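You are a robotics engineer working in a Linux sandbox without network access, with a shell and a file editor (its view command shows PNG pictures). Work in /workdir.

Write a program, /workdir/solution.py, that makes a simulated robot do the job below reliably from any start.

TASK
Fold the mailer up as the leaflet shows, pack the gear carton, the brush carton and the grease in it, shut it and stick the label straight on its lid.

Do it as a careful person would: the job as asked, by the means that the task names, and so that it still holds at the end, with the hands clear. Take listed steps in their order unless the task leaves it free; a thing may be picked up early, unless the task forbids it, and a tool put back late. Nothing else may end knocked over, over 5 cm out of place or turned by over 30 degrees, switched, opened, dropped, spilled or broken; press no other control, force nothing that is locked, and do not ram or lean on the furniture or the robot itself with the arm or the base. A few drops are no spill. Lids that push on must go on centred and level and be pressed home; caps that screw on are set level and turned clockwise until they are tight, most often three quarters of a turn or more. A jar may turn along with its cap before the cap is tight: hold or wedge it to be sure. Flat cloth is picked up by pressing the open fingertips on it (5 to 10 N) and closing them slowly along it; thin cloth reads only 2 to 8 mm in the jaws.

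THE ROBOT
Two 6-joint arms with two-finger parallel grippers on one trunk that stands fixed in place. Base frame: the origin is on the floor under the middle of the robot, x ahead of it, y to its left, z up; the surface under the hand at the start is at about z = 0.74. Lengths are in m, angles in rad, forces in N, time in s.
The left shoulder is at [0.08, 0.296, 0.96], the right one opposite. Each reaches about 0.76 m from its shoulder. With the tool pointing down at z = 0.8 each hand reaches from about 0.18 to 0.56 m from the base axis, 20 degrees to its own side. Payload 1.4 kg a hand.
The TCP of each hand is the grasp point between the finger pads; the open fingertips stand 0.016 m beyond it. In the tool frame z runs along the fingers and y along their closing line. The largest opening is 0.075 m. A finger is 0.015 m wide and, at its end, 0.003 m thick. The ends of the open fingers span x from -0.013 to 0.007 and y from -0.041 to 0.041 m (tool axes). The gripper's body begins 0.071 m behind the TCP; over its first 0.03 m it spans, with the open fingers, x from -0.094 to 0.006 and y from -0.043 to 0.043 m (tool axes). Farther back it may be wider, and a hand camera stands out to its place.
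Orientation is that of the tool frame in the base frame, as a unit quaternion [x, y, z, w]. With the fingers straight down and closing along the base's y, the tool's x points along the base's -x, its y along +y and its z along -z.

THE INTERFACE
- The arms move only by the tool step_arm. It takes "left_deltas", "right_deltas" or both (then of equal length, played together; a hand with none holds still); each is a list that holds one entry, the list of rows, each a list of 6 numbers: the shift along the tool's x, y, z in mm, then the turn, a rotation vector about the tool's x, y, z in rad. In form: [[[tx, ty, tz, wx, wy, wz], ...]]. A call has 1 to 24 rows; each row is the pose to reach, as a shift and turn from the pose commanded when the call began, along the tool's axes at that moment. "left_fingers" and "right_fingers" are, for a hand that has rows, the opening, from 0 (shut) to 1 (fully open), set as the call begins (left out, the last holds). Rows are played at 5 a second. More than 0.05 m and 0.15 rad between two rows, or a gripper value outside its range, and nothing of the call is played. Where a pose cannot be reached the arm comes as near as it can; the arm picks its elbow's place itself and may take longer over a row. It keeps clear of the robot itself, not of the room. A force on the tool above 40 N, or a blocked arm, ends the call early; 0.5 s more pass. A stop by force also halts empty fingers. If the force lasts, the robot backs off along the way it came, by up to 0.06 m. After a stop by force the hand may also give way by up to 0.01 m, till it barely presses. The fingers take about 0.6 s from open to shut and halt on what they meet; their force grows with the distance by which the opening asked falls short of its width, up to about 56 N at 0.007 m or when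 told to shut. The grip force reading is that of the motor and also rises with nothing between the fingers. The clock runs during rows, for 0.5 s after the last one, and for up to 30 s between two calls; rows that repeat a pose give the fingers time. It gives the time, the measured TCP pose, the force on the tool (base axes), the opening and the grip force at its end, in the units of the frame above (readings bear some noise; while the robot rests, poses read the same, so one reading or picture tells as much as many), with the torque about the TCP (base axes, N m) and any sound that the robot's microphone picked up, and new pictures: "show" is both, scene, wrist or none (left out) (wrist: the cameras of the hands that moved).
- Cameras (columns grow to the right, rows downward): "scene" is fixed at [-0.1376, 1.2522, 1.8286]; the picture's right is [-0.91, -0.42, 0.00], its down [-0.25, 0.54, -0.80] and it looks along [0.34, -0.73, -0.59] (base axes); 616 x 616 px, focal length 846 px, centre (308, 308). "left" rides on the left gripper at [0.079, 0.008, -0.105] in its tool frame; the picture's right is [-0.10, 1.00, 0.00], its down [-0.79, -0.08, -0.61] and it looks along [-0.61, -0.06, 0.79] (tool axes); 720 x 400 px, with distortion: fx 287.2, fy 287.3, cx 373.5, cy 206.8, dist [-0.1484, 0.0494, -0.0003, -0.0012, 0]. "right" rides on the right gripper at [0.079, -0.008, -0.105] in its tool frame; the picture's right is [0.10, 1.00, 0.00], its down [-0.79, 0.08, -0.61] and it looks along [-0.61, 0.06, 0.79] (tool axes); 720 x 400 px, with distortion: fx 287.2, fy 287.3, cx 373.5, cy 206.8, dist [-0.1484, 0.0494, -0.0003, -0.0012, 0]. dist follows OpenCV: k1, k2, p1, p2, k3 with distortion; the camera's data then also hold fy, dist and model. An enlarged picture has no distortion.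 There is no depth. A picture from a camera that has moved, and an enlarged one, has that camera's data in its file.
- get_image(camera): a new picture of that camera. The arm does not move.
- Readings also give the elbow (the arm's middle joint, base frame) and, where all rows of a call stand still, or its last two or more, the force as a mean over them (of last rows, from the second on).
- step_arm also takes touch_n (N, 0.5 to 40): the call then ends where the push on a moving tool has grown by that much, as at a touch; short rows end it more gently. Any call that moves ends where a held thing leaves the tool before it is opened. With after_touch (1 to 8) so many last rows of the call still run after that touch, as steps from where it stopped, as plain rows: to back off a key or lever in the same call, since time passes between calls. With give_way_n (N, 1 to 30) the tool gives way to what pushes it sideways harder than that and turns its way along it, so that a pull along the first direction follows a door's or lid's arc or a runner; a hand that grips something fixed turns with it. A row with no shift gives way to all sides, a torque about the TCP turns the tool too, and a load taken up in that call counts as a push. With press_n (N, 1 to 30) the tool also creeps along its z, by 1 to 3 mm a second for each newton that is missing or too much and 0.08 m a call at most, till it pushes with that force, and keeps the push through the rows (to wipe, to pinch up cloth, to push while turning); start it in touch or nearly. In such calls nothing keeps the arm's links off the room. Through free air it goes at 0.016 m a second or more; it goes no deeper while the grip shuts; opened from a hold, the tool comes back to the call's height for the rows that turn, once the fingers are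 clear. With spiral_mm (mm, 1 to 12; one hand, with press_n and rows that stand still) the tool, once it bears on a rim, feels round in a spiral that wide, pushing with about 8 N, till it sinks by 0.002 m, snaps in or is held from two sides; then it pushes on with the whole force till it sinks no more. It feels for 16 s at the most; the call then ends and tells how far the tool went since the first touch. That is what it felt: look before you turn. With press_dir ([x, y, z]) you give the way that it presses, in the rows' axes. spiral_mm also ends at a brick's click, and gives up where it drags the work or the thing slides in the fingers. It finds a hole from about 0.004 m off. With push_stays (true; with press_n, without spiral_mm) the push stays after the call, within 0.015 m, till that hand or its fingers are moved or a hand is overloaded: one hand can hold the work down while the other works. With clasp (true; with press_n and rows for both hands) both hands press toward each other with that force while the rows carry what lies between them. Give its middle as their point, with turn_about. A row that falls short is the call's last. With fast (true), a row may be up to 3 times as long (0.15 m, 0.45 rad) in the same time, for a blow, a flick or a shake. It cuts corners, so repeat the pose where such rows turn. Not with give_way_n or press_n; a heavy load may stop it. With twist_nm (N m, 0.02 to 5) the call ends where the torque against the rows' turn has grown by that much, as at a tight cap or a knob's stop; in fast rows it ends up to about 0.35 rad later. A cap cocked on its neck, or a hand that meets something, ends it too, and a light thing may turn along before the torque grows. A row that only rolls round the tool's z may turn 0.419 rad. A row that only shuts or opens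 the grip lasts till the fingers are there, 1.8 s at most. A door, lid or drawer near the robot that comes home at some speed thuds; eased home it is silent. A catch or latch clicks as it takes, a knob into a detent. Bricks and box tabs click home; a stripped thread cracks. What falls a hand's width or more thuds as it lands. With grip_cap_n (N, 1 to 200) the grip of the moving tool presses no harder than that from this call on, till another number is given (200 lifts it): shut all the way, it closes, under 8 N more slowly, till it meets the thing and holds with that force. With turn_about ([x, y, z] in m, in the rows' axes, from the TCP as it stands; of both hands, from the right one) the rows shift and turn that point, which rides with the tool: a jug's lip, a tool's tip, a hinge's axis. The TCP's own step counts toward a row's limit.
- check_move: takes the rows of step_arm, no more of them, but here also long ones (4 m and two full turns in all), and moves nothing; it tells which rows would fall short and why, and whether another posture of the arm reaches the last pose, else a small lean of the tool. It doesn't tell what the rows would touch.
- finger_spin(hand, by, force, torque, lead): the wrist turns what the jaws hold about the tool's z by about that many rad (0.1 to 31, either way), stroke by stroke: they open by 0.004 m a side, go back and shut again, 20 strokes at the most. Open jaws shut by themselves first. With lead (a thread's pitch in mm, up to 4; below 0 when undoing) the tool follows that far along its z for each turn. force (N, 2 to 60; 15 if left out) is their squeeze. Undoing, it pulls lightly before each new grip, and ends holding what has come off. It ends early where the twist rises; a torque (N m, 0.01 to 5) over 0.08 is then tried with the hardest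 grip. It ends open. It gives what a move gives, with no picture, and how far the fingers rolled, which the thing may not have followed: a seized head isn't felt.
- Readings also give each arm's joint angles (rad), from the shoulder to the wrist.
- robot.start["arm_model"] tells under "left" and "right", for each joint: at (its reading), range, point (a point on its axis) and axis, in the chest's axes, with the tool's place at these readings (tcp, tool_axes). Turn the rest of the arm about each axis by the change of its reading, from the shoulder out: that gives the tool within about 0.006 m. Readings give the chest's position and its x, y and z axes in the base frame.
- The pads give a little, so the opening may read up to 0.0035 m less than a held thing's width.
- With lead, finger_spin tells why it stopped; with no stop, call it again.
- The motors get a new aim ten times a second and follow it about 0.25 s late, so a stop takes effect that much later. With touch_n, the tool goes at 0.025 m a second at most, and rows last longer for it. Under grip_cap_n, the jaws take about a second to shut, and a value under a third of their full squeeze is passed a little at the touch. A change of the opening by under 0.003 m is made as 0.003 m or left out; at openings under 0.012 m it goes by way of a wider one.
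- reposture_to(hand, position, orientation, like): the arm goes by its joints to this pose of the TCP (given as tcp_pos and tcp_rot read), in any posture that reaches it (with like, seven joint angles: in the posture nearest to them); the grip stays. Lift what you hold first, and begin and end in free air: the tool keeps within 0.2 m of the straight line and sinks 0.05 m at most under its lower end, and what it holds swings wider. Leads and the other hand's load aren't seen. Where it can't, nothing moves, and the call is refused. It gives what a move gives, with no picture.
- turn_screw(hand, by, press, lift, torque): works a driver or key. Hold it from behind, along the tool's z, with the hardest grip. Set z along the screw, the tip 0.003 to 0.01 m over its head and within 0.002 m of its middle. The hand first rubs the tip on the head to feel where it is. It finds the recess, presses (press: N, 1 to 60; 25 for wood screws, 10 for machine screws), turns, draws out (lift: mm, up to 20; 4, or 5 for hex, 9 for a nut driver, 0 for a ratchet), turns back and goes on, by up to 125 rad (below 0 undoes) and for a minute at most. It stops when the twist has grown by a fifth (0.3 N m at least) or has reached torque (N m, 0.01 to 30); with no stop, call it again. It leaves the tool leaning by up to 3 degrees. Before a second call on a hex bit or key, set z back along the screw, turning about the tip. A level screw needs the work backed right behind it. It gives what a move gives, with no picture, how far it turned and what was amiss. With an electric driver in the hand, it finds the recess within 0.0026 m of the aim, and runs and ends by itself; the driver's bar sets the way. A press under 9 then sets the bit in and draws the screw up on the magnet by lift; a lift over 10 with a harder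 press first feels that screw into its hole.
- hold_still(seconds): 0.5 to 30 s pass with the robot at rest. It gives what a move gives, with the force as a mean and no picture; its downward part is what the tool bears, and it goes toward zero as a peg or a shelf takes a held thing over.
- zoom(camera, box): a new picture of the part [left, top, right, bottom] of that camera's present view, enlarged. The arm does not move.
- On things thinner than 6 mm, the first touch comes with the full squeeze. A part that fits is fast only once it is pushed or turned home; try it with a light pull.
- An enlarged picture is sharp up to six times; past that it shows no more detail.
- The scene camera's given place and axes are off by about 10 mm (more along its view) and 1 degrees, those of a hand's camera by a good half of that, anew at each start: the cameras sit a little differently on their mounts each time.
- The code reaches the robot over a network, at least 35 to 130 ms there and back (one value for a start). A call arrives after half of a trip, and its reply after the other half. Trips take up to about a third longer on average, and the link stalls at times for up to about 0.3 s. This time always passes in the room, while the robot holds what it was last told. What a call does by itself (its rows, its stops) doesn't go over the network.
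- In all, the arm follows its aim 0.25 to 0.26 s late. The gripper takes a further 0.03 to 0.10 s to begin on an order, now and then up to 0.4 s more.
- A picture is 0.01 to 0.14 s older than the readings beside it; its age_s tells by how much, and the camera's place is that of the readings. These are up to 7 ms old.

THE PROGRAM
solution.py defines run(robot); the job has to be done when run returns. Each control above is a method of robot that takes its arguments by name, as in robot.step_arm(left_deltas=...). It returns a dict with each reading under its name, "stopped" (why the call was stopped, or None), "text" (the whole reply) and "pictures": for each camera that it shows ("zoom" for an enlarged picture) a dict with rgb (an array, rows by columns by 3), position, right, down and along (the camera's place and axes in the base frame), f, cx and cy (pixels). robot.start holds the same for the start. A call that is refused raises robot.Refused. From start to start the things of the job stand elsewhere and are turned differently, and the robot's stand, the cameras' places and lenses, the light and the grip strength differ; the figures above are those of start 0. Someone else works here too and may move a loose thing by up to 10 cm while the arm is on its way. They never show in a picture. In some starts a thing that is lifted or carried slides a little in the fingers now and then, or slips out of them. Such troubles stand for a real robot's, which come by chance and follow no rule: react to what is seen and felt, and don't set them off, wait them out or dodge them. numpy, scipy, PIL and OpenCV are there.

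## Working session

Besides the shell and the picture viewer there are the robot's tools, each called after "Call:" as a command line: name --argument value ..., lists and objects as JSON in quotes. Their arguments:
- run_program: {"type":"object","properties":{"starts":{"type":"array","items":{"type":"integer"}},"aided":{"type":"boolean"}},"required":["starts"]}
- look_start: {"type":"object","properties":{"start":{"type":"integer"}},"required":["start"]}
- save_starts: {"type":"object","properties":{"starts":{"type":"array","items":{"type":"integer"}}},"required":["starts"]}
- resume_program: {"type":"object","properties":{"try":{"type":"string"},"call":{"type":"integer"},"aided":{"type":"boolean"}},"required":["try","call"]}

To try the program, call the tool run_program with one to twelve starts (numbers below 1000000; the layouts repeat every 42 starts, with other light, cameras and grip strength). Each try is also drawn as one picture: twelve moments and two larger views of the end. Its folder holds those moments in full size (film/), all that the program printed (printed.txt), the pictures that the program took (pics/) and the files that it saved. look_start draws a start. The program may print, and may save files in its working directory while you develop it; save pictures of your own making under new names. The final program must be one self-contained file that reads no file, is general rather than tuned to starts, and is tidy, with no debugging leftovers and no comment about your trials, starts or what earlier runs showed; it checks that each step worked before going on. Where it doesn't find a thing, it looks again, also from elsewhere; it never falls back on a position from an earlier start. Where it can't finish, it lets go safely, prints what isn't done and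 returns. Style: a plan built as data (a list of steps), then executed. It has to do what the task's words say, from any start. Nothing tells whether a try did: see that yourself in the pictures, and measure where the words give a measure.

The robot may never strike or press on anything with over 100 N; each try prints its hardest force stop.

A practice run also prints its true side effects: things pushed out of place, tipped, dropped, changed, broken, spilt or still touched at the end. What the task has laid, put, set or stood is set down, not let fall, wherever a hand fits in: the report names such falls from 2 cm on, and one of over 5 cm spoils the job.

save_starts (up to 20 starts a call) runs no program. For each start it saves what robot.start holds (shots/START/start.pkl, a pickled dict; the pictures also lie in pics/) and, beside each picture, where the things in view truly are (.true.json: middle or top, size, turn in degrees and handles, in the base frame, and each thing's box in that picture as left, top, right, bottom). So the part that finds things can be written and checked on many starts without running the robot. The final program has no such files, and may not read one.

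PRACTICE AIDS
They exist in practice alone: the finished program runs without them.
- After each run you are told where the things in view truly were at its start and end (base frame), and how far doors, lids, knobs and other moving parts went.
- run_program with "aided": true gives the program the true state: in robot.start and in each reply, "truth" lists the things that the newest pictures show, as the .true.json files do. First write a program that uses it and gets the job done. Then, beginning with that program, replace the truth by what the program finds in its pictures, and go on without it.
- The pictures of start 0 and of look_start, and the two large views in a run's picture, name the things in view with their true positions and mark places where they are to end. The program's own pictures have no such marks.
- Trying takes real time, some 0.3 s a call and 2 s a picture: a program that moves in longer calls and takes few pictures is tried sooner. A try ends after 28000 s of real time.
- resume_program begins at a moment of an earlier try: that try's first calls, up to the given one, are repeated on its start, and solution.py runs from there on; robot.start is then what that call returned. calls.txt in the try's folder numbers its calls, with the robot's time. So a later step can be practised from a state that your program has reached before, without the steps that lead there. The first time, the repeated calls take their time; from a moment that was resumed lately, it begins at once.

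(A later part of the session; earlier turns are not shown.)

Call:
run_program --starts '[1,4,2,5,8,12]' --aided true

```text
start 1: the program ran to its end; ended at 1138 s after 536 calls; force stops 0; side effects: sp brushes was dropped, not set down; brush carton was let fall 15 cm into its place; picture: runs/069_start1/film.png
truly, at the start (base frame, m): mailer middle [0.366, -0.053, 0.741], turned -121.0 degrees; gear carton middle [0.502, 0.267, 0.75], turned 29.0 degrees; mailer inside top [0.37, -0.055, 0.743], turned -121.0 degrees; brush carton middle [0.294, 0.13, 0.749], turned -148.0 degrees; grease middle [0.346, 0.217, 0.75], turned -118.0 degrees; label middle [0.562, -0.386, 0.815], turned -77.0 degrees; mailer left front ear middle [0.353, 0.089, 0.741], turned to -0.0 degrees (shut 90.0, open 0.0); mailer left inner wall middle [0.462, 0.108, 0.741], turned to 0.0 degrees (shut 90.0, open 0.0); mailer left wall top middle [0.445, 0.08, 0.741], turned to 0.0 degrees (shut 90.0, open 0.0); mailer left outer wall middle [0.429, 0.053, 0.741], turned to -0.0 degrees (shut 90.0, open 0.0); mailer right outer wall middle [0.304, -0.158, 0.741], turned to -0.0 degrees (shut 90.0, open 0.0); mailer right front ear middle [0.235, -0.108, 0.741], turned to -0.0 degrees (shut 90.0, open 0.0); mailer right wall top middle [0.287, -0.186, 0.741], turned to 0.0 degrees (shut 90.0, open 0.0); mailer front wall middle [0.293, -0.009, 0.741], turned to 0.0 degrees (shut 90.0, open 0.0); mailer right back ear middle [0.38, -0.194, 0.741], turned to 0.0 degrees (shut 90.0, open 0.0); mailer right inner wall middle [0.271, -0.213, 0.741], turned to 0.0 degrees (shut 90.0, open 0.0)
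truly, at the end (base frame, m): mailer middle [0.405, -0.072, 0.741], turned -78.0 degrees; label middle [0.409, -0.092, 0.799], turned -77.0 degrees
truly, parts that move: mailer left front ear turns from 90 (shut) to 0 (open) degrees: -0 at the start, -13.6 to 159.6 on the way, 89.5 at the end; mailer left inner wall turns from 90 (shut) to 0 (open) degrees: 0 at the start, 0 to 109.1 on the way, 97.8 at the end; mailer left wall top turns from 90 (shut) to 0 (open) degrees: 0 at the start, -0.3 to 98.9 on the way, 81.5 at the end; mailer left outer wall turns from 90 (shut) to 0 (open) degrees: -0 at the start, -0 to 90.5 on the way, 89.6 at the end; mailer right outer wall turns from 90 (shut) to 0 (open) degrees: -0 at the start, -0 to 90.4 on the way, 89.6 at the end; mailer right front ear turns from 90 (shut) to 0 (open) degrees: -0 at the start, -13.6 to 161 on the way, 89.5 at the end; mailer right wall top turns from 90 (shut) to 0 (open) degrees: 0 at the start, 0 to 99.2 on the way, 80.9 at the end; mailer front wall turns from 90 (shut) to 0 (open) degrees: 0 at the start, 0 to 141.4 on the way, 89.4 at the end
Setback at 'pack the three items': the left hand can't reach [0.18 0.16 1.26]

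start 4: the program ran to its end; ended at 1299 s after 610 calls; force stops 0; side effects: none; picture: runs/069_start4/film.png
truly, at the start (base frame, m): mailer middle [0.416, 0.016, 0.741], turned -72.0 degrees; gear carton middle [0.557, 0.276, 0.75], turned 141.0 degrees; mailer inside top [0.42, 0.017, 0.743], turned -72.0 degrees; brush carton middle [0.581, 0.367, 0.749], turned -48.0 degrees; grease middle [0.452, 0.273, 0.75], turned 166.0 degrees; label middle [0.575, -0.308, 0.815], turned -72.0 degrees; mailer front wall middle [0.335, -0.011, 0.741], turned to 0.0 degrees (shut 90.0, open 0.0); mailer right front ear middle [0.372, -0.12, 0.741], turned to -0.0 degrees (shut 90.0, open 0.0); mailer left front ear middle [0.301, 0.099, 0.741], turned to -0.0 degrees (shut 90.0, open 0.0); mailer right outer wall middle [0.455, -0.101, 0.741], turned to -0.0 degrees (shut 90.0, open 0.0); mailer right wall top middle [0.465, -0.132, 0.741], turned to 0.0 degrees (shut 90.0, open 0.0); mailer left outer wall middle [0.378, 0.132, 0.741], turned to -0.0 degrees (shut 90.0, open 0.0); mailer right inner wall middle [0.475, -0.162, 0.741], turned to 0.0 degrees (shut 90.0, open 0.0); mailer left wall top middle [0.368, 0.163, 0.741], turned to 0.0 degrees (shut 90.0, open 0.0); mailer back wall middle [0.498, 0.042, 0.741], turned to -0.0 degrees (shut 90.0, open 0.0); mailer right back ear middle [0.532, -0.067, 0.741], turned to 0.0 degrees (shut 90.0, open 0.0)
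truly, at the end (base frame, m): mailer middle [0.363, -0.066, 0.741], turned -88.0 degrees; gear carton middle [0.351, -0.094, 0.753], turned 1.0 degrees; mailer inside top [0.367, -0.066, 0.743], turned -88.0 degrees; brush carton middle [0.345, -0.057, 0.752], turned -178.0 degrees; grease middle [0.339, -0.019, 0.753], turned 164.0 degrees; label middle [0.575, -0.308, 0.815], turned -72.0 degrees; mailer right lid wing middle [0.412, -0.148, 0.857], turned to 85.0 degrees (shut 90.0, open 0.0); mailer tuck flap middle [0.423, -0.064, 0.93], turned to 37.8 degrees (shut 90.0, open 0.0); mailer front wall middle [0.303, -0.068, 0.77], turned to 83.0 degrees (shut 90.0, open 0.0); mailer right inner wall middle [0.366, -0.165, 0.799], turned to 65.5 degrees (shut 90.0, open 0.0); mailer right wall top middle [0.367, -0.194, 0.79], turned to 52.5 degrees (shut 90.0, open 0.0); mailer left lid wing middle [0.407, 0.019, 0.857], turned to 86.5 degrees (shut 90.0, open 0.0); mailer lid middle [0.431, -0.063, 0.854], turned to -0.7 degrees (shut 90.0, open 0.0); mailer left inner wall middle [0.36, 0.034, 0.798], turned to 64.9 degrees (shut 90.0, open 0.0); mailer left front ear middle [0.325, 0.022, 0.772], turned to 93.2 degrees (shut 90.0, open 0.0); mailer right front ear middle [0.331, -0.156, 0.772], turned to 91.2 degrees (shut 90.0, open 0.0)
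truly, parts that move: mailer front wall turns from 90 (shut) to 0 (open) degrees: 0 at the start, -0.1 to 141.7 on the way, 83 at the end; mailer right front ear turns from 90 (shut) to 0 (open) degrees: -0 at the start, -14.4 to 159.5 on the way, 91.2 at the end; mailer left front ear turns from 90 (shut) to 0 (open) degrees: -0 at the start, -14.4 to 161.6 on the way, 93.2 at the end; mailer right outer wall turns from 90 (shut) to 0 (open) degrees: -0 at the start, -0 to 90.4 on the way, 51.5 at the end; mailer right wall top turns from 90 (shut) to 0 (open) degrees: 0 at the start, -0.3 to 97.9 on the way, 52.5 at the end; mailer left outer wall turns from 90 (shut) to 0 (open) degrees: -0 at the start, -0 to 90.5 on the way, 51.5 at the end; mailer right inner wall turns from 90 (shut) to 0 (open) degrees: 0 at the start, 0 to 110.8 on the way, 65.5 at the end; mailer left wall top turns from 90 (shut) to 0 (open) degrees: 0 at the start, 0 to 99.3 on the way, 53.7 at the end
Setback at 'lower the lid': the card doesn't stay as it should
Setback at 'lower the lid': the card doesn't stay as it should
Setback at 'lower the lid': the card doesn't stay as it should

start 2: the program ran to its end; ended at 1501 s after 692 calls; force stops 0; side effects: sp box back is still touched; picture: runs/069_start2/film.png
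truly, at the start (base frame, m): mailer middle [0.354, -0.139, 0.741], turned -124.0 degrees; gear carton middle [0.276, 0.179, 0.75], turned -32.0 degrees; mailer inside top [0.357, -0.141, 0.743], turned -124.0 degrees; brush carton middle [0.432, 0.213, 0.749], turned -96.0 degrees; grease middle [0.376, 0.137, 0.75], turned 58.0 degrees; label middle [0.272, -0.469, 0.815], turned -101.0 degrees; mailer right outer wall middle [0.285, -0.24, 0.741], turned to -0.0 degrees (shut 90.0, open 0.0); mailer right back ear middle [0.36, -0.281, 0.741], turned to 0.0 degrees (shut 90.0, open 0.0); mailer right wall top middle [0.267, -0.267, 0.741], turned to 0.0 degrees (shut 90.0, open 0.0); mailer left front ear middle [0.348, 0.004, 0.741], turned to -0.0 degrees (shut 90.0, open 0.0); mailer back wall middle [0.425, -0.186, 0.741], turned to -0.0 degrees (shut 90.0, open 0.0); mailer right inner wall middle [0.25, -0.294, 0.741], turned to 0.0 degrees (shut 90.0, open 0.0); mailer right front ear middle [0.22, -0.187, 0.741], turned to -0.0 degrees (shut 90.0, open 0.0); mailer front wall middle [0.283, -0.091, 0.741], turned to 0.0 degrees (shut 90.0, open 0.0); mailer right lid wing middle [0.438, -0.319, 0.741], turned to 0.0 degrees (shut 90.0, open 0.0); mailer lid middle [0.494, -0.233, 0.741], turned to -0.0 degrees (shut 90.0, open 0.0)
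truly, at the end (base frame, m): mailer middle [0.373, -0.059, 0.741], turned -95.0 degrees; gear carton middle [0.367, -0.1, 0.753], turned -3.0 degrees; brush carton middle [0.367, -0.055, 0.752], turned 176.0 degrees; grease middle [0.368, -0.005, 0.753], turned -18.0 degrees; label middle [0.272, -0.469, 0.815], turned -101.0 degrees; mailer back wall middle [0.429, -0.063, 0.771], turned to 91.0 degrees (shut 90.0, open 0.0); mailer tuck flap middle [0.316, -0.054, 0.856], turned to 53.5 degrees (shut 90.0, open 0.0); mailer lid middle [0.384, -0.06, 0.832], turned to 53.0 degrees (shut 90.0, open 0.0); mailer right back ear middle [0.397, -0.151, 0.769], turned to 89.5 degrees (shut 90.0, open 0.0); mailer right inner wall middle [0.366, -0.145, 0.772], turned to 98.4 degrees (shut 90.0, open 0.0); mailer right lid wing middle [0.364, -0.141, 0.815], turned to 88.8 degrees (shut 90.0, open 0.0); mailer right wall top middle [0.366, -0.149, 0.8], turned to 80.8 degrees (shut 90.0, open 0.0); mailer right outer wall middle [0.366, -0.152, 0.771], turned to 89.6 degrees (shut 90.0, open 0.0); mailer left inner wall middle [0.381, 0.027, 0.772], turned to 98.1 degrees (shut 90.0, open 0.0); mailer left lid wing middle [0.378, 0.024, 0.815], turned to 88.2 degrees (shut 90.0, open 0.0); mailer left wall top middle [0.381, 0.031, 0.8], turned to 81.1 degrees (shut 90.0, open 0.0)
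truly, parts that move: mailer right outer wall turns from 90 (shut) to 0 (open) degrees: -0 at the start, -0 to 90.4 on the way, 89.6 at the end; mailer right back ear turns from 90 (shut) to 0 (open) degrees: 0 at the start, -31.2 to 154.4 on the way, 89.5 at the end; mailer right wall top turns from 90 (shut) to 0 (open) degrees: 0 at the start, 0 to 99.6 on the way, 80.8 at the end; mailer left front ear turns from 90 (shut) to 0 (open) degrees: -0 at the start, -15.1 to 158.7 on the way, 89.5 at the end; mailer back wall turns from 90 (shut) to 0 (open) degrees: -0 at the start, -0 to 149.5 on the way, 91 at the end; mailer right inner wall turns from 90 (shut) to 0 (open) degrees: 0 at the start, 0 to 110 on the way, 98.4 at the end; mailer right front ear turns from 90 (shut) to 0 (open) degrees: -0 at the start, -15.1 to 162.8 on the way, 89.5 at the end; mailer front wall turns from 90 (shut) to 0 (open) degrees: 0 at the start, 0 to 142 on the way, 90.6 at the end
Setback at 'tuck the flap in': the card doesn't stay as it should
Setback at 'tuck the flap in': the card doesn't stay as it should
Setback at 'tuck the flap in': the card doesn't stay as it should

start 5: the program ran to its end; ended at 1324 s after 643 calls; force stops 0; side effects: none; picture: runs/069_start5/film.png
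truly, at the start (base frame, m): mailer middle [0.382, 0.046, 0.741], turned -105.0 degrees; gear carton middle [0.514, 0.321, 0.75], turned -114.0 degrees; mailer inside top [0.386, 0.045, 0.743], turned -105.0 degrees; brush carton middle [0.27, 0.199, 0.749], turned -119.0 degrees; grease middle [0.575, 0.216, 0.75], turned 85.0 degrees; label middle [0.358, -0.338, 0.815], turned -75.0 degrees; mailer left front ear middle [0.331, 0.179, 0.741], turned to -0.0 degrees (shut 90.0, open 0.0); mailer right front ear middle [0.27, -0.042, 0.741], turned to -0.0 degrees (shut 90.0, open 0.0); mailer right wall top middle [0.341, -0.103, 0.741], turned to 0.0 degrees (shut 90.0, open 0.0); mailer right outer wall middle [0.349, -0.072, 0.741], turned to -0.0 degrees (shut 90.0, open 0.0); mailer right inner wall middle [0.332, -0.134, 0.741], turned to 0.0 degrees (shut 90.0, open 0.0); mailer left wall top middle [0.423, 0.195, 0.741], turned to 0.0 degrees (shut 90.0, open 0.0); mailer left inner wall middle [0.432, 0.226, 0.741], turned to 0.0 degrees (shut 90.0, open 0.0); mailer left outer wall middle [0.415, 0.164, 0.741], turned to -0.0 degrees (shut 90.0, open 0.0); mailer front wall middle [0.3, 0.068, 0.741], turned to 0.0 degrees (shut 90.0, open 0.0); mailer right back ear middle [0.432, -0.087, 0.741], turned to 0.0 degrees (shut 90.0, open 0.0)
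truly, at the end (base frame, m): mailer middle [0.379, -0.015, 0.741], turned -78.0 degrees; label middle [0.384, -0.036, 0.799], turned -77.0 degrees; label feeder middle [0.4, -0.326, 0.777], turned -75.0 degrees
truly, parts that move: mailer left front ear turns from 90 (shut) to 0 (open) degrees: -0 at the start, -18.3 to 160.8 on the way, 89.5 at the end; mailer right front ear turns from 90 (shut) to 0 (open) degrees: -0 at the start, -18.3 to 161.2 on the way, 89.5 at the end; mailer right wall top turns from 90 (shut) to 0 (open) degrees: 0 at the start, 0 to 98.7 on the way, 80.5 at the end; mailer right outer wall turns from 90 (shut) to 0 (open) degrees: -0 at the start, -0 to 90.4 on the way, 89.6 at the end; mailer right inner wall turns from 90 (shut) to 0 (open) degrees: 0 at the start, 0 to 111.7 on the way, 98.7 at the end; mailer left wall top turns from 90 (shut) to 0 (open) degrees: 0 at the start, -0.3 to 98.3 on the way, 80.6 at the end; mailer left inner wall turns from 90 (shut) to 0 (open) degrees: 0 at the start, 0 to 109.3 on the way, 98.6 at the end; mailer left outer wall turns from 90 (shut) to 0 (open) degrees: -0 at the start, -0.1 to 90.5 on the way, 89.6 at the end

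start 8: the program ran to its end; ended at 562 s after 226 calls; force stops 0; side effects: sp box left inner is still touched; picture: runs/069_start8/film.png
truly, at the start (base frame, m): mailer middle [0.343, 0.009, 0.741], turned -129.0 degrees; gear carton middle [0.368, 0.25, 0.75], turned 89.0 degrees; mailer inside top [0.346, 0.007, 0.743], turned -129.0 degrees; brush carton middle [0.494, 0.326, 0.749], turned 68.0 degrees; grease middle [0.581, 0.165, 0.75], turned -65.0 degrees; label middle [0.426, -0.34, 0.815], turned -115.0 degrees; mailer right outer wall middle [0.266, -0.086, 0.741], turned to -0.0 degrees (shut 90.0, open 0.0); mailer right wall top middle [0.245, -0.111, 0.741], turned to 0.0 degrees (shut 90.0, open 0.0); mailer right front ear middle [0.205, -0.027, 0.741], turned to -0.0 degrees (shut 90.0, open 0.0); mailer right inner wall middle [0.225, -0.135, 0.741], turned to 0.0 degrees (shut 90.0, open 0.0); mailer right back ear middle [0.336, -0.133, 0.741], turned to 0.0 degrees (shut 90.0, open 0.0); mailer front wall middle [0.277, 0.063, 0.741], turned to 0.0 degrees (shut 90.0, open 0.0); mailer back wall middle [0.409, -0.045, 0.741], turned to -0.0 degrees (shut 90.0, open 0.0); mailer right lid wing middle [0.41, -0.179, 0.741], turned to 0.0 degrees (shut 90.0, open 0.0); mailer lid middle [0.474, -0.098, 0.741], turned to -0.0 degrees (shut 90.0, open 0.0); mailer left outer wall middle [0.421, 0.104, 0.741], turned to -0.0 degrees (shut 90.0, open 0.0)
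truly, at the end (base frame, m): mailer middle [0.403, 0.026, 0.742], turned -113.0 degrees; gear carton middle [0.368, 0.25, 0.75], turned 89.0 degrees; mailer inside top [0.406, 0.024, 0.743], turned -113.0 degrees; brush carton middle [0.494, 0.326, 0.749], turned 68.0 degrees; grease middle [0.581, 0.165, 0.75], turned -65.0 degrees; label middle [0.426, -0.34, 0.815], turned -115.0 degrees; mailer left inner wall middle [0.477, 0.197, 0.741], turned to 0.3 degrees (shut 90.0, open 0.0); mailer left wall top middle [0.464, 0.168, 0.741], turned to -0.3 degrees (shut 90.0, open 0.0); mailer left outer wall middle [0.452, 0.138, 0.741], turned to -0.0 degrees (shut 90.0, open 0.0); mailer left front ear middle [0.392, 0.156, 0.769], turned to -4.0 degrees (shut 90.0, open 0.0); mailer left back ear middle [0.524, 0.099, 0.752], turned to 0.4 degrees (shut 90.0, open 0.0); mailer left lid wing middle [0.593, 0.056, 0.783], turned to 0.8 degrees (shut 90.0, open 0.0); mailer front wall middle [0.348, 0.05, 0.77], turned to 82.6 degrees (shut 90.0, open 0.0); mailer back wall middle [0.479, -0.007, 0.752], turned to 21.8 degrees (shut 90.0, open 0.0); mailer right front ear middle [0.3, -0.055, 0.769], turned to -4.0 degrees (shut 90.0, open 0.0); mailer right back ear middle [0.432, -0.112, 0.752], turned to 0.4 degrees (shut 90.0, open 0.0)
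truly, parts that move: mailer right outer wall turns from 90 (shut) to 0 (open) degrees: -0 at the start, -0 to 0.8 on the way, 0.1 at the end; mailer right wall top turns from 90 (shut) to 0 (open) degrees: 0 at the start, 0 to 0.3 on the way, 0 at the end; mailer right front ear turns from 90 (shut) to 0 (open) degrees: -0 at the start, -16.7 to 0.3 on the way, -4 at the end; mailer right inner wall turns from 90 (shut) to 0 (open) degrees: 0 at the start, -0.1 to 0.1 on the way, -0 at the end; mailer right back ear turns from 90 (shut) to 0 (open) degrees: 0 at the start, 0 to 0.9 on the way, 0.4 at the end; mailer front wall turns from 90 (shut) to 0 (open) degrees: 0 at the start, 0 to 142.4 on the way, 82.6 at the end; mailer back wall turns from 90 (shut) to 0 (open) degrees: -0 at the start, -0 to 62.8 on the way, 21.8 at the end; mailer right lid wing turns from 90 (shut) to 0 (open) degrees: 0 at the start, 0 to 1.1 on the way, 0.7 at the end
Setback at 'raise the back wall': the hands have no room here
Setback at 'raise the back wall': the hands have no room here
Setback at 'raise the back wall': the hands have no room here

start 12: the program ran to its end; ended at 327 s after 118 calls; force stops 0; side effects: none; picture: runs/069_start12/film.png
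truly, at the start (base frame, m): mailer middle [0.395, 0.023, 0.741], turned -72.0 degrees; gear carton middle [0.568, 0.323, 0.75], turned 46.0 degrees; mailer inside top [0.399, 0.024, 0.743], turned -72.0 degrees; brush carton middle [0.341, 0.334, 0.749], turned 81.0 degrees; grease middle [0.418, 0.253, 0.75], turned -78.0 degrees; label middle [0.464, -0.299, 0.815], turned -105.0 degrees; mailer left inner wall middle [0.338, 0.201, 0.741], turned to 0.0 degrees (shut 90.0, open 0.0); mailer left wall top middle [0.348, 0.17, 0.741], turned to 0.0 degrees (shut 90.0, open 0.0); mailer left outer wall middle [0.358, 0.14, 0.741], turned to -0.0 degrees (shut 90.0, open 0.0); mailer left front ear middle [0.28, 0.107, 0.741], turned to -0.0 degrees (shut 90.0, open 0.0); mailer left back ear middle [0.44, 0.158, 0.741], turned to 0.0 degrees (shut 90.0, open 0.0); label feeder middle [0.505, -0.31, 0.777], turned -105.0 degrees; mailer left lid wing middle [0.526, 0.173, 0.741], turned to 0.0 degrees (shut 90.0, open 0.0); mailer front wall middle [0.314, -0.003, 0.741], turned to 0.0 degrees (shut 90.0, open 0.0); mailer back wall middle [0.476, 0.049, 0.741], turned to -0.0 degrees (shut 90.0, open 0.0); mailer right inner wall middle [0.451, -0.155, 0.741], turned to 0.0 degrees (shut 90.0, open 0.0)
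truly, at the end (base frame, m): mailer middle [0.444, 0.027, 0.742], turned -89.0 degrees; gear carton middle [0.568, 0.323, 0.75], turned 46.0 degrees; mailer inside top [0.448, 0.027, 0.743], turned -89.0 degrees; brush carton middle [0.337, 0.345, 0.749], turned 87.0 degrees; grease middle [0.492, 0.257, 0.752], turned -4.0 degrees; label middle [0.464, -0.299, 0.815], turned -105.0 degrees; mailer left inner wall middle [0.44, 0.214, 0.742], turned to -0.1 degrees (shut 90.0, open 0.0); mailer left wall top middle [0.441, 0.182, 0.742], turned to -0.1 degrees (shut 90.0, open 0.0); mailer left outer wall middle [0.441, 0.15, 0.742], turned to 0.1 degrees (shut 90.0, open 0.0); mailer left back ear middle [0.526, 0.144, 0.742], turned to 0.5 degrees (shut 90.0, open 0.0); mailer left front ear middle [0.362, 0.14, 0.758], turned to 0.3 degrees (shut 90.0, open 0.0); mailer left lid wing middle [0.612, 0.134, 0.742], turned to 0.6 degrees (shut 90.0, open 0.0); mailer back wall middle [0.53, 0.029, 0.741], turned to -0.0 degrees (shut 90.0, open 0.0); mailer front wall middle [0.364, 0.025, 0.758], turned to 35.3 degrees (shut 90.0, open 0.0); mailer lid middle [0.613, 0.031, 0.742], turned to 0.0 degrees (shut 90.0, open 0.0); mailer tuck flap middle [0.694, 0.033, 0.742], turned to -0.0 degrees (shut 90.0, open 0.0)
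truly, parts that move: mailer left inner wall turns from 90 (shut) to 0 (open) degrees: 0 at the start, -0.1 to 0 on the way, -0.1 at the end; mailer left wall top turns from 90 (shut) to 0 (open) degrees: 0 at the start, -0.1 to 0.2 on the way, -0.1 at the end; mailer left outer wall turns from 90 (shut) to 0 (open) degrees: -0 at the start, -0 to 0.8 on the way, 0.1 at the end; mailer left front ear turns from 90 (shut) to 0 (open) degrees: -0 at the start, -0 to 0.3 on the way, 0.3 at the end; mailer left back ear turns from 90 (shut) to 0 (open) degrees: 0 at the start, 0 to 0.6 on the way, 0.5 at the end; mailer left lid wing turns from 90 (shut) to 0 (open) degrees: 0 at the start, 0 to 0.6 on the way, 0.6 at the end; mailer front wall turns from 90 (shut) to 0 (open) degrees: 0 at the start, 0 to 66.5 on the way, 35.3 at the end; mailer back wall turns from 90 (shut) to 0 (open) degrees: -0 at the start, -0 to 1.2 on the way, -0 at the end
Setback at 'lift the front wall': a hand fell short of its path
Setback at 'lift the front wall': the left hand has no proper grip
Setback at 'lift the front wall': the left hand has no proper grip
```

View /workdir/runs/069_start5/film.png

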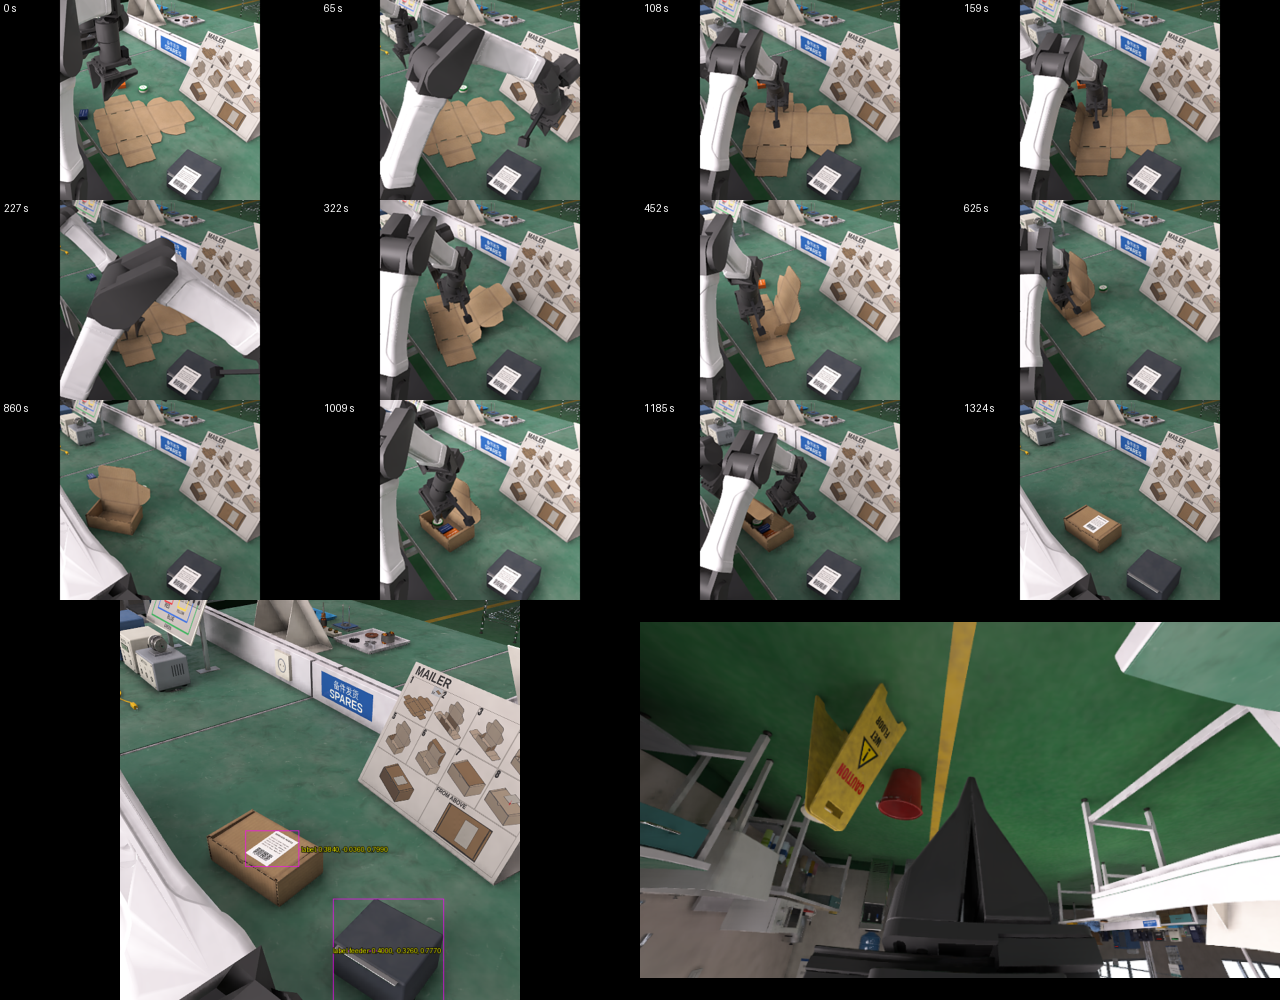

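```bash
cd /workdir; for s in 1 4 2 5 8 12; do echo "=== $s"; grep -v "^     \.\|^        \|measure\|notice\|  take \|>>" runs/069_start$s/log.txt | cut -c1-130 | grep -v "try 0\|^## \|carry to\|felt\|^edge\|^gauge"; done
```

```text
=== 1
   route 51.0s from [370 -55 -31]
   !! 297 stopped in row 3 (right hand): the held thing left the tool; the commanded pose is now the
   !! 300 stopped in row 2 (right hand): the held thing left the tool; the commanded pose is now the
   packed gear carton [43 -7 12] 0
   reach left -1.0 [-0.49 -0.47 1.08 2.45 0.34 -2.44] near [0.40 -0.80 1.38 1.28 0.98 -1.18] ideal [0.77 -0.81 1.48 1.20 1.30 -1.0
!!!! Setback at 'pack the three items': the left hand can't reach [0.18 0.16 1.26]
  let go 337
   packed brush carton [-64 -17 164] 33
   packed grease [-52 -6 12] 0
   label {'name': 'label', 'centre': [0.569, -0.385, 0.879], 'size': [0.056, 0.08, 0.0], 'yaw': -76.0, 'tilt': 44, 'foot_top_z': [
  let go 535
=== 4
   route 42.0s from [418 16 18]
  do lift_front_moves  R+1 Bridge try 1 31
  do back_moves  L-1 Pin try 1 128
   route 17.7s from [415 -86 11]
   !! 269 stopped in row 2 (left hand): the held thing left the tool; the commanded pose is now the 
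   !! 345 stopped in row 3 (right hand): the held thing left the tool; the commanded pose is now the
   !! 348 stopped in row 2 (right hand): the held thing left the tool; the commanded pose is now the
   !! 360 stopped in row 4 (right hand): the held thing left the tool; the commanded pose is now the
   !! 361 stopped in row 2 (right hand): the held thing left the tool; the commanded pose is now the
   packed gear carton [45 -14 12] 0
   packed brush carton [-5 -17 11] 0
   packed grease [-47 -21 12] 0
  do lower_lid_moves  L-1 - try 1 540
  do lower_lid_moves  L-1 - try 2 548
!!!! Setback at 'lower the lid': the card doesn't stay as it should
  let go 556
  do lower_lid_moves  L-1 - try 1 567
  do lower_lid_moves  L-1 - try 2 575
!!!! Setback at 'lower the lid': the card doesn't stay as it should
  let go 583
  do lower_lid_moves  L-1 - try 1 594
  do lower_lid_moves  L-1 - try 2 602
!!!! Setback at 'lower the lid': the card doesn't stay as it should
=== 2
   route 54.6s from [354 -137 -34]
  do lift_front_moves  L-1 Bridge try 1 36
   route 26.1s from [479 -159 -4]
   !! 283 stopped in row 3 (left hand): the held thing left the tool; the commanded pose is now the 
   !! 286 stopped in row 2 (left hand): the held thing left the tool; the commanded pose is now the 
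   !! 342 stopped in row 3 (right hand): the held thing left the tool; the commanded pose is now the
   !! 346 stopped in row 2 (right hand): the held thing left the tool; the commanded pose is now the
   packed gear carton [42 -6 12] 0
   packed brush carton [-3 -6 11] 0
   packed grease [-53 -5 12] 0
  do tuck_in_moves  L-1 Backstop try 1 578
  do tuck_in_moves  L-1 Backstop try 2 590
!!!! Setback at 'tuck the flap in': the card doesn't stay as it should
  let go 602
  do tuck_in_moves  L-1 Backstop try 1 625
  do tuck_in_moves  L-1 Backstop try 2 636
!!!! Setback at 'tuck the flap in': the card doesn't stay as it should
  let go 647
  do tuck_in_moves  L-1 Backstop try 1 670
  do tuck_in_moves  L-1 Backstop try 2 681
!!!! Setback at 'tuck the flap in': the card doesn't stay as it should
=== 5
  set aside brush carton 3
  put at [424 475 -180]
   route 45.6s from [378 47 -15]
  do lift_front_moves  L-1 Bridge try 1 51
   !! 276 stopped in row 3 (left hand): the held thing left the tool; the commanded pose is now the 
   !! 344 stopped in row 2 (right hand): the held thing left the tool; the commanded pose is now the
   packed gear carton [43 -5 12] 0
   packed brush carton [-2 -4 11] 0
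   packed grease [-55 -3 12] 0
   label {'name': 'label', 'centre': [0.366, -0.335, 0.881], 'size': [0.056, 0.08, 0.0], 'yaw': -75.0, 'tilt': 44, 'foot_top_z': [
  let go 641
=== 8
   route 50.9s from [346 8 -39]
  do lift_front_moves  L-1 Bridge try 1 40
!!!! Setback at 'raise the back wall': the hands have no room here
  let go 171
   route 29.1s from [406 26 -24]
   route 27.2s from [406 26 -24]
   route 30.2s from [406 26 -24]
!!!! Setback at 'raise the back wall': the hands have no room here
  let go 198
   route 27.3s from [407 24 -24]
   route 23.3s from [407 24 -24]
   route 29.9s from [407 24 -24]
!!!! Setback at 'raise the back wall': the hands have no room here
=== 12
   route 38.3s from [398 27 18]
  do lift_front_moves  R+1 Bridge try 1 52
!!!! Setback at 'lift the front wall': a hand fell short of its path
  let go 66
  set aside grease 74
!!!! Setback at 'lift the front wall': the left hand has no proper grip
  let go 80
  set aside grease 105
!!!! Setback at 'lift the front wall': the left hand has no proper grip
```

```bash
cd /workdir; sed -n '20,75p' runs/069_start12/log.txt | cut -c1-150
```

```text
  take L-1 Bridge 3
   measure [6, 7] [398 27 18] moved[-0.2 -0.1 -0.0] 
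     . 8 R [-93 -3 13] m[1 3 0] F[0 -0 0] w47.6  box[0.0 0.0 -0.0]
     . 9 R [-93 -2 9] m[1 2 -1] F[0 0 -0] w47.6  box[0.0 0.0 -0.0]
   felt [-0.2 0.7 0.0] 12
     . 13 R [-92 -1 4] m[0 1 1] F[0 -0 -4] w34.2  box[0.6 -0.4 0.0]
     . 14 R [-92 -0 4] m[-0 0 -1] F[-0 -0 -0] w34.2  box[0.6 -0.2 0.0]
  carry to [438 7 25] 14
     . 15 R [-59 18 4] m[0 2 -0] F[0 0 -0] w34.2  box[31.2 30.4 7.8]
     . 16 R [-92 -2 4] m[1 2 -1] F[0 0 -0] w34.2  box[-1.2 -1.5 0.3]
   measure [18, 19, 20] [436 7 25] moved[-0.9 -1.7 0.1] 
  take R+1 Bridge 20
     . 21 R [-91 -0 4] m[0 2 -1] F[-0 0 -0] w50.1  box[0.2 -0.0 0.2]
     . 22 R [-92 2 72] m[1 0 2] F[0 -0 0] w50.1  box[0.2 -0.0 0.2]
   measure [27, 28] [436 7 26] moved[0.2 0.1 0.4] 
     . 29 L [93 -0 15] m[-2 0 -2] F[0 0 -1] w47.6  box[0.0 0.0 -0.0]
     . 30 L [93 -0 9] m[-1 0 -1] F[0 0 -0] w47.6  box[0.0 0.0 -0.0]
   felt [0.3 -0.6 0.0] 33
     . 34 L [91 -1 3] m[1 1 2] F[-0 0 -5] w34.2  box[-1.7 0.3 -0.2]
     . 35 L [91 -1 3] m[1 1 0] F[0 0 -0] w34.2  box[-0.5 0.8 -0.3]
  do lift_front_moves  R+1 Bridge try 0 35
     . 38 R [59 -133 39] m[3 1 0] F[0 -1 1] w0.0  box[-0.3 0.6 -0.1]
     . 39 L [91 -1 3] m[0 1 0] F[0 0 -0] w34.2  box[-0.3 0.6 -0.1]
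     . 40 L [89 -2 29] m[1 2 5] F[0 0 1] w34.2  box[-2.0 -2.0 -0.7] tilt 5
     . 41 R [62 -112 14] m[0 2 1] F[-0 1 0] w0.0  box[-2.8 -1.4 -0.4] tilt 5
     . 42 L [91 -6 4] m[1 6 -0] F[0 -2 -11] w34.2 front=18 box[-0.9 -1.3 -0.9] tilt 1
     . 42 R [63 -111 8] m[-1 8 7] F[0 3 3] w0.0  box[-0.9 -1.3 -0.9] tilt 1
     . 43 R [62 -102 24] m[-0 31 23] F[-0 7 -1] w0.0 front=39 box[-1.4 -0.6 -1.3]
     . 45 R [61 -112 9] m[1 8 5] F[-0 2 -1] w0.0 front=18 box[-1.3 -0.3 -1.4]
     . 46 R [63 -105 24] m[-1 34 22] F[-1 10 -4] w0.0 front=36 box[-1.3 -0.3 -1.4]
     . 48 R [61 -119 64] m[1 1 -0] F[-0 1 -1] w0.0 front=19 box[-1.3 -0.3 -1.4]
   measure [50, 51, 52] [436 7 24] moved[-1.3 -0.3 -1.4] front=19
  do lift_front_moves  R+1 Bridge try 1 52
     . 54 R [60 -132 40] m[2 -0 -0] F[0 -1 0] w0.0  box[0.0 0.0 -0.0]
     . 55 L [91 2 4] m[2 1 -0] F[0 0 -0] w34.2  box[0.2 0.3 0.3]
     . 56 L [89 1 29] m[3 1 5] F[-0 0 1] w34.2  box[-2.4 -0.8 0.7] tilt 5
     . 57 R [61 -110 14] m[1 -0 0] F[0 -1 1] w0.0  box[-2.4 -0.8 0.7] tilt 5
     . 58 L [93 -8 4] m[0 10 -0] F[0 -2 -12] w34.2 front=39 box[0.5 -5.0 0.2] tilt 1
     . 58 R [63 -97 19] m[-1 -6 -4] F[-0 2 2] w0.0  box[0.5 -5.0 0.2] tilt 1
     . 59 R [63 -80 37] m[-1 13 11] F[-0 5 -0] w0.0 front=66 box[0.1 -4.4 -0.7]
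     . 61 R [62 -105 13] m[0 2 1] F[0 -0 0] w0.0 front=34 box[0.0 -3.9 -0.7]
     . 62 R [64 -81 37] m[-2 14 11] F[-0 4 0] w0.0 front=66 box[0.0 -3.9 -0.7]
     . 64 R [63 -119 67] m[-1 1 -0] F[-1 2 -2] w0.0 front=36 box[0.0 -3.9 -0.7]
   >> 66 right hand out of reach, approached as far as the arm can: row 15 (row 15: the arm would meet the other arm; short by 0.
!!!! Setback at 'lift the front wall': a hand fell short of its path
  let go 66
   measure [73, 74] [406 50 16] moved[-51.5 -9.2 -8.3] front=35 back=-0 lid=-0 tuck=-0 rfe=0 rbe=0 ro=0 rt=0 ri=0 rw=0 lfe=0 lbe=1 lo=-0 lt=0 li=0 lw=
  set aside grease 74
     . 76 L [-228 40 70] m[36 31 5] F[8 4 -4] w68.3  box[-0.0 0.0 0.1]
   notice grease 77 [418 259 140] [-2.6 -3.1 130.4]
     . 78 L [-241 35 38] m[44 35 2] F[8 3 -4] w68.3  box[-0.0 0.1 0.1]
     . 79 L [-245 29 11] m[48 40 -6] F[8 3 -7] w68.2  box[-0.0 0.1 0.1]
     . 80 L [-245 31 7] m[48 39 -1] F[8 3 -4] w0.0  box[-0.0 0.1 0.1]
!!!! Setback at 'lift the front wall': the left hand has no proper grip
  let go 80
   measure [87, 88] [406 50 16] moved[-0.0 0.0 0.1] front=35 back=0 lid=-0 tuck=-0 rfe=0 rbe=0 ro=0 rt=0 ri=0 rw=0 lfe=0 lbe=1 lo=0 lt=-0 li=-0 lw=1
```

```bash
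cd /workdir; for s in 1 4 2 5 8; do echo "== $s"; grep -A14 "do lift_front" runs/069_start$s/log.txt | grep -o " front=[0-9]*\|try [0-9]" | tr '\n' ' '; echo; grep -A10 "do lift_back" runs/069_start$s/log.txt | grep -o " back=[0-9]*\|try [0-9]" | tr '\n' ' '; echo; done; awk '/## raise the back/,/Setback/' runs/069_start8/log.txt | cut -c1-150; awk '/## raise the back/,/try 1/' runs/069_start4/log.txt | cut -c1-150 | tail -12
```

```text
== 1
try 0  front=18  front=45  front=22  front=65  front=33  front=33 
try 0  back=4  back=63  back=28  back=28 
== 4
try 0  front=16  front=39  front=18  front=37  front=19  front=19 try 1  front=38  front=66  front=34  front=67  front=36  front=36 
try 0  back=4  back=63  back=28  back=28 
== 2
try 0  front=15  front=34  front=17  front=32  front=16  front=16 try 1  front=35  front=66  front=34  front=67  front=36  front=36 
try 0  back=4  back=64  back=28  back=28 
== 5
try 0  front=17  front=43  front=21  front=51  front=26  front=26 try 1  front=46  front=66  front=34  front=67  front=36  front=36 
try 0  back=4  back=64  back=28  back=28 
== 8
try 0  front=16  front=41  front=19  front=44  front=22  front=22 try 1  front=43  front=66  front=34  front=67  front=36  front=36 
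try 0  back=4  back=63  back=28  back=28 
## raise the back wall | call 146 t 337 pics 30 cpu 61 real 488
  take R+1 Pin 146
     . 149 R [26 28 14] m[-1 1 1] F[-0 0 0] w44.4  box[0.0 0.0 0.0]
     . 150 R [27 28 86] m[-2 1 1] F[-0 0 -0] w44.4  box[0.0 0.0 0.0]
   measure [152, 153] [406 26 -24] moved[-0.0 -0.0 0.0] 
     . 154 L [-188 6 15] m[-2 0 -2] F[-0 0 -1] w36.1  box[0.0 0.0 0.0]
     . 155 L [-188 6 7] m[-2 -0 -2] F[-0 0 -1] w36.1  box[0.0 0.0 0.0]
     . 156 L [-188 5 4] m[-2 1 0] F[-0 -0 -5] w36.1  box[0.0 0.0 0.0]
     . 157 L [-188 4 4] m[-2 1 0] F[-0 -0 -10] w36.1  box[0.0 0.0 0.0]
     . 158 L [-189 5 4] m[-1 1 0] F[-0 0 -15] w36.1  box[0.0 0.0 0.0]
  do back_moves  R+1 Pin try 0 158
     . 160 R [63 239 44] m[-1 -0 -3] F[-1 0 -1] w0.0  box[0.1 0.2 0.1]
     . 161 R [53 37 188] m[2 7 -2] F[-0 -0 -0] w0.0 back=23 box[0.0 0.0 0.0]
     . 162 R [59 15 33] m[-9 13 4] F[-0 -1 -0] w0.0  box[0.0 0.0 0.0]
     . 163 R [80 -18 2] m[-30 37 25] F[-0 -1 -2] w0.0  box[0.0 -0.0 -0.0]
     . 165 R [73 123 143] m[-3 -1 -4] F[-1 -0 -1] w0.0  box[0.1 0.2 0.1]
     . 166 R [133 121 160] m[-3 1 -1] F[-2 0 -1] w0.0  box[0.1 -0.1 -0.1]
   measure [169, 170, 171] [406 26 -24] moved[0.0 0.0 0.0] back=23
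!!!! Setback at 'raise the back wall': the hands have no room here
     . 114 R [189 3 2] m[1 2 2] F[-0 -0 -4] w35.9  box[0.0 0.0 -0.0]
     . 115 R [190 4 2] m[-0 2 2] F[-0 -0 -9] w35.9  box[0.0 0.0 -0.0]
     . 116 R [190 4 2] m[-0 2 3] F[-0 -0 -14] w35.9  box[0.0 0.0 -0.0]
  do back_moves  L-1 Pin try 0 116
     . 118 L [-61 238 46] m[-1 -0 -1] F[0 1 -0] w0.0  box[-0.1 0.2 -0.3]
     . 119 L [-52 36 187] m[-3 8 -0] F[-0 -0 0] w0.0 back=22 box[0.0 0.3 -0.2]
     . 120 L [-55 14 31] m[5 14 6] F[-0 -0 0] w0.0  box[-0.1 0.2 -0.1]
     . 121 L [-66 -13 3] m[16 32 24] F[-0 -2 -3] w0.0  box[-0.3 -0.0 -0.0]
     . 123 L [-70 121 141] m[0 -1 -2] F[0 -0 -0] w0.0  box[-0.1 0.2 -0.3]
     . 124 L [-130 121 158] m[-0 0 2] F[-0 0 0] w0.0  box[-0.2 -0.1 0.1]
   measure [126, 127, 128] [399 -5 10] moved[-0.3 -0.0 -0.0] back=22
  do back_moves  L-1 Pin try 1 128
```

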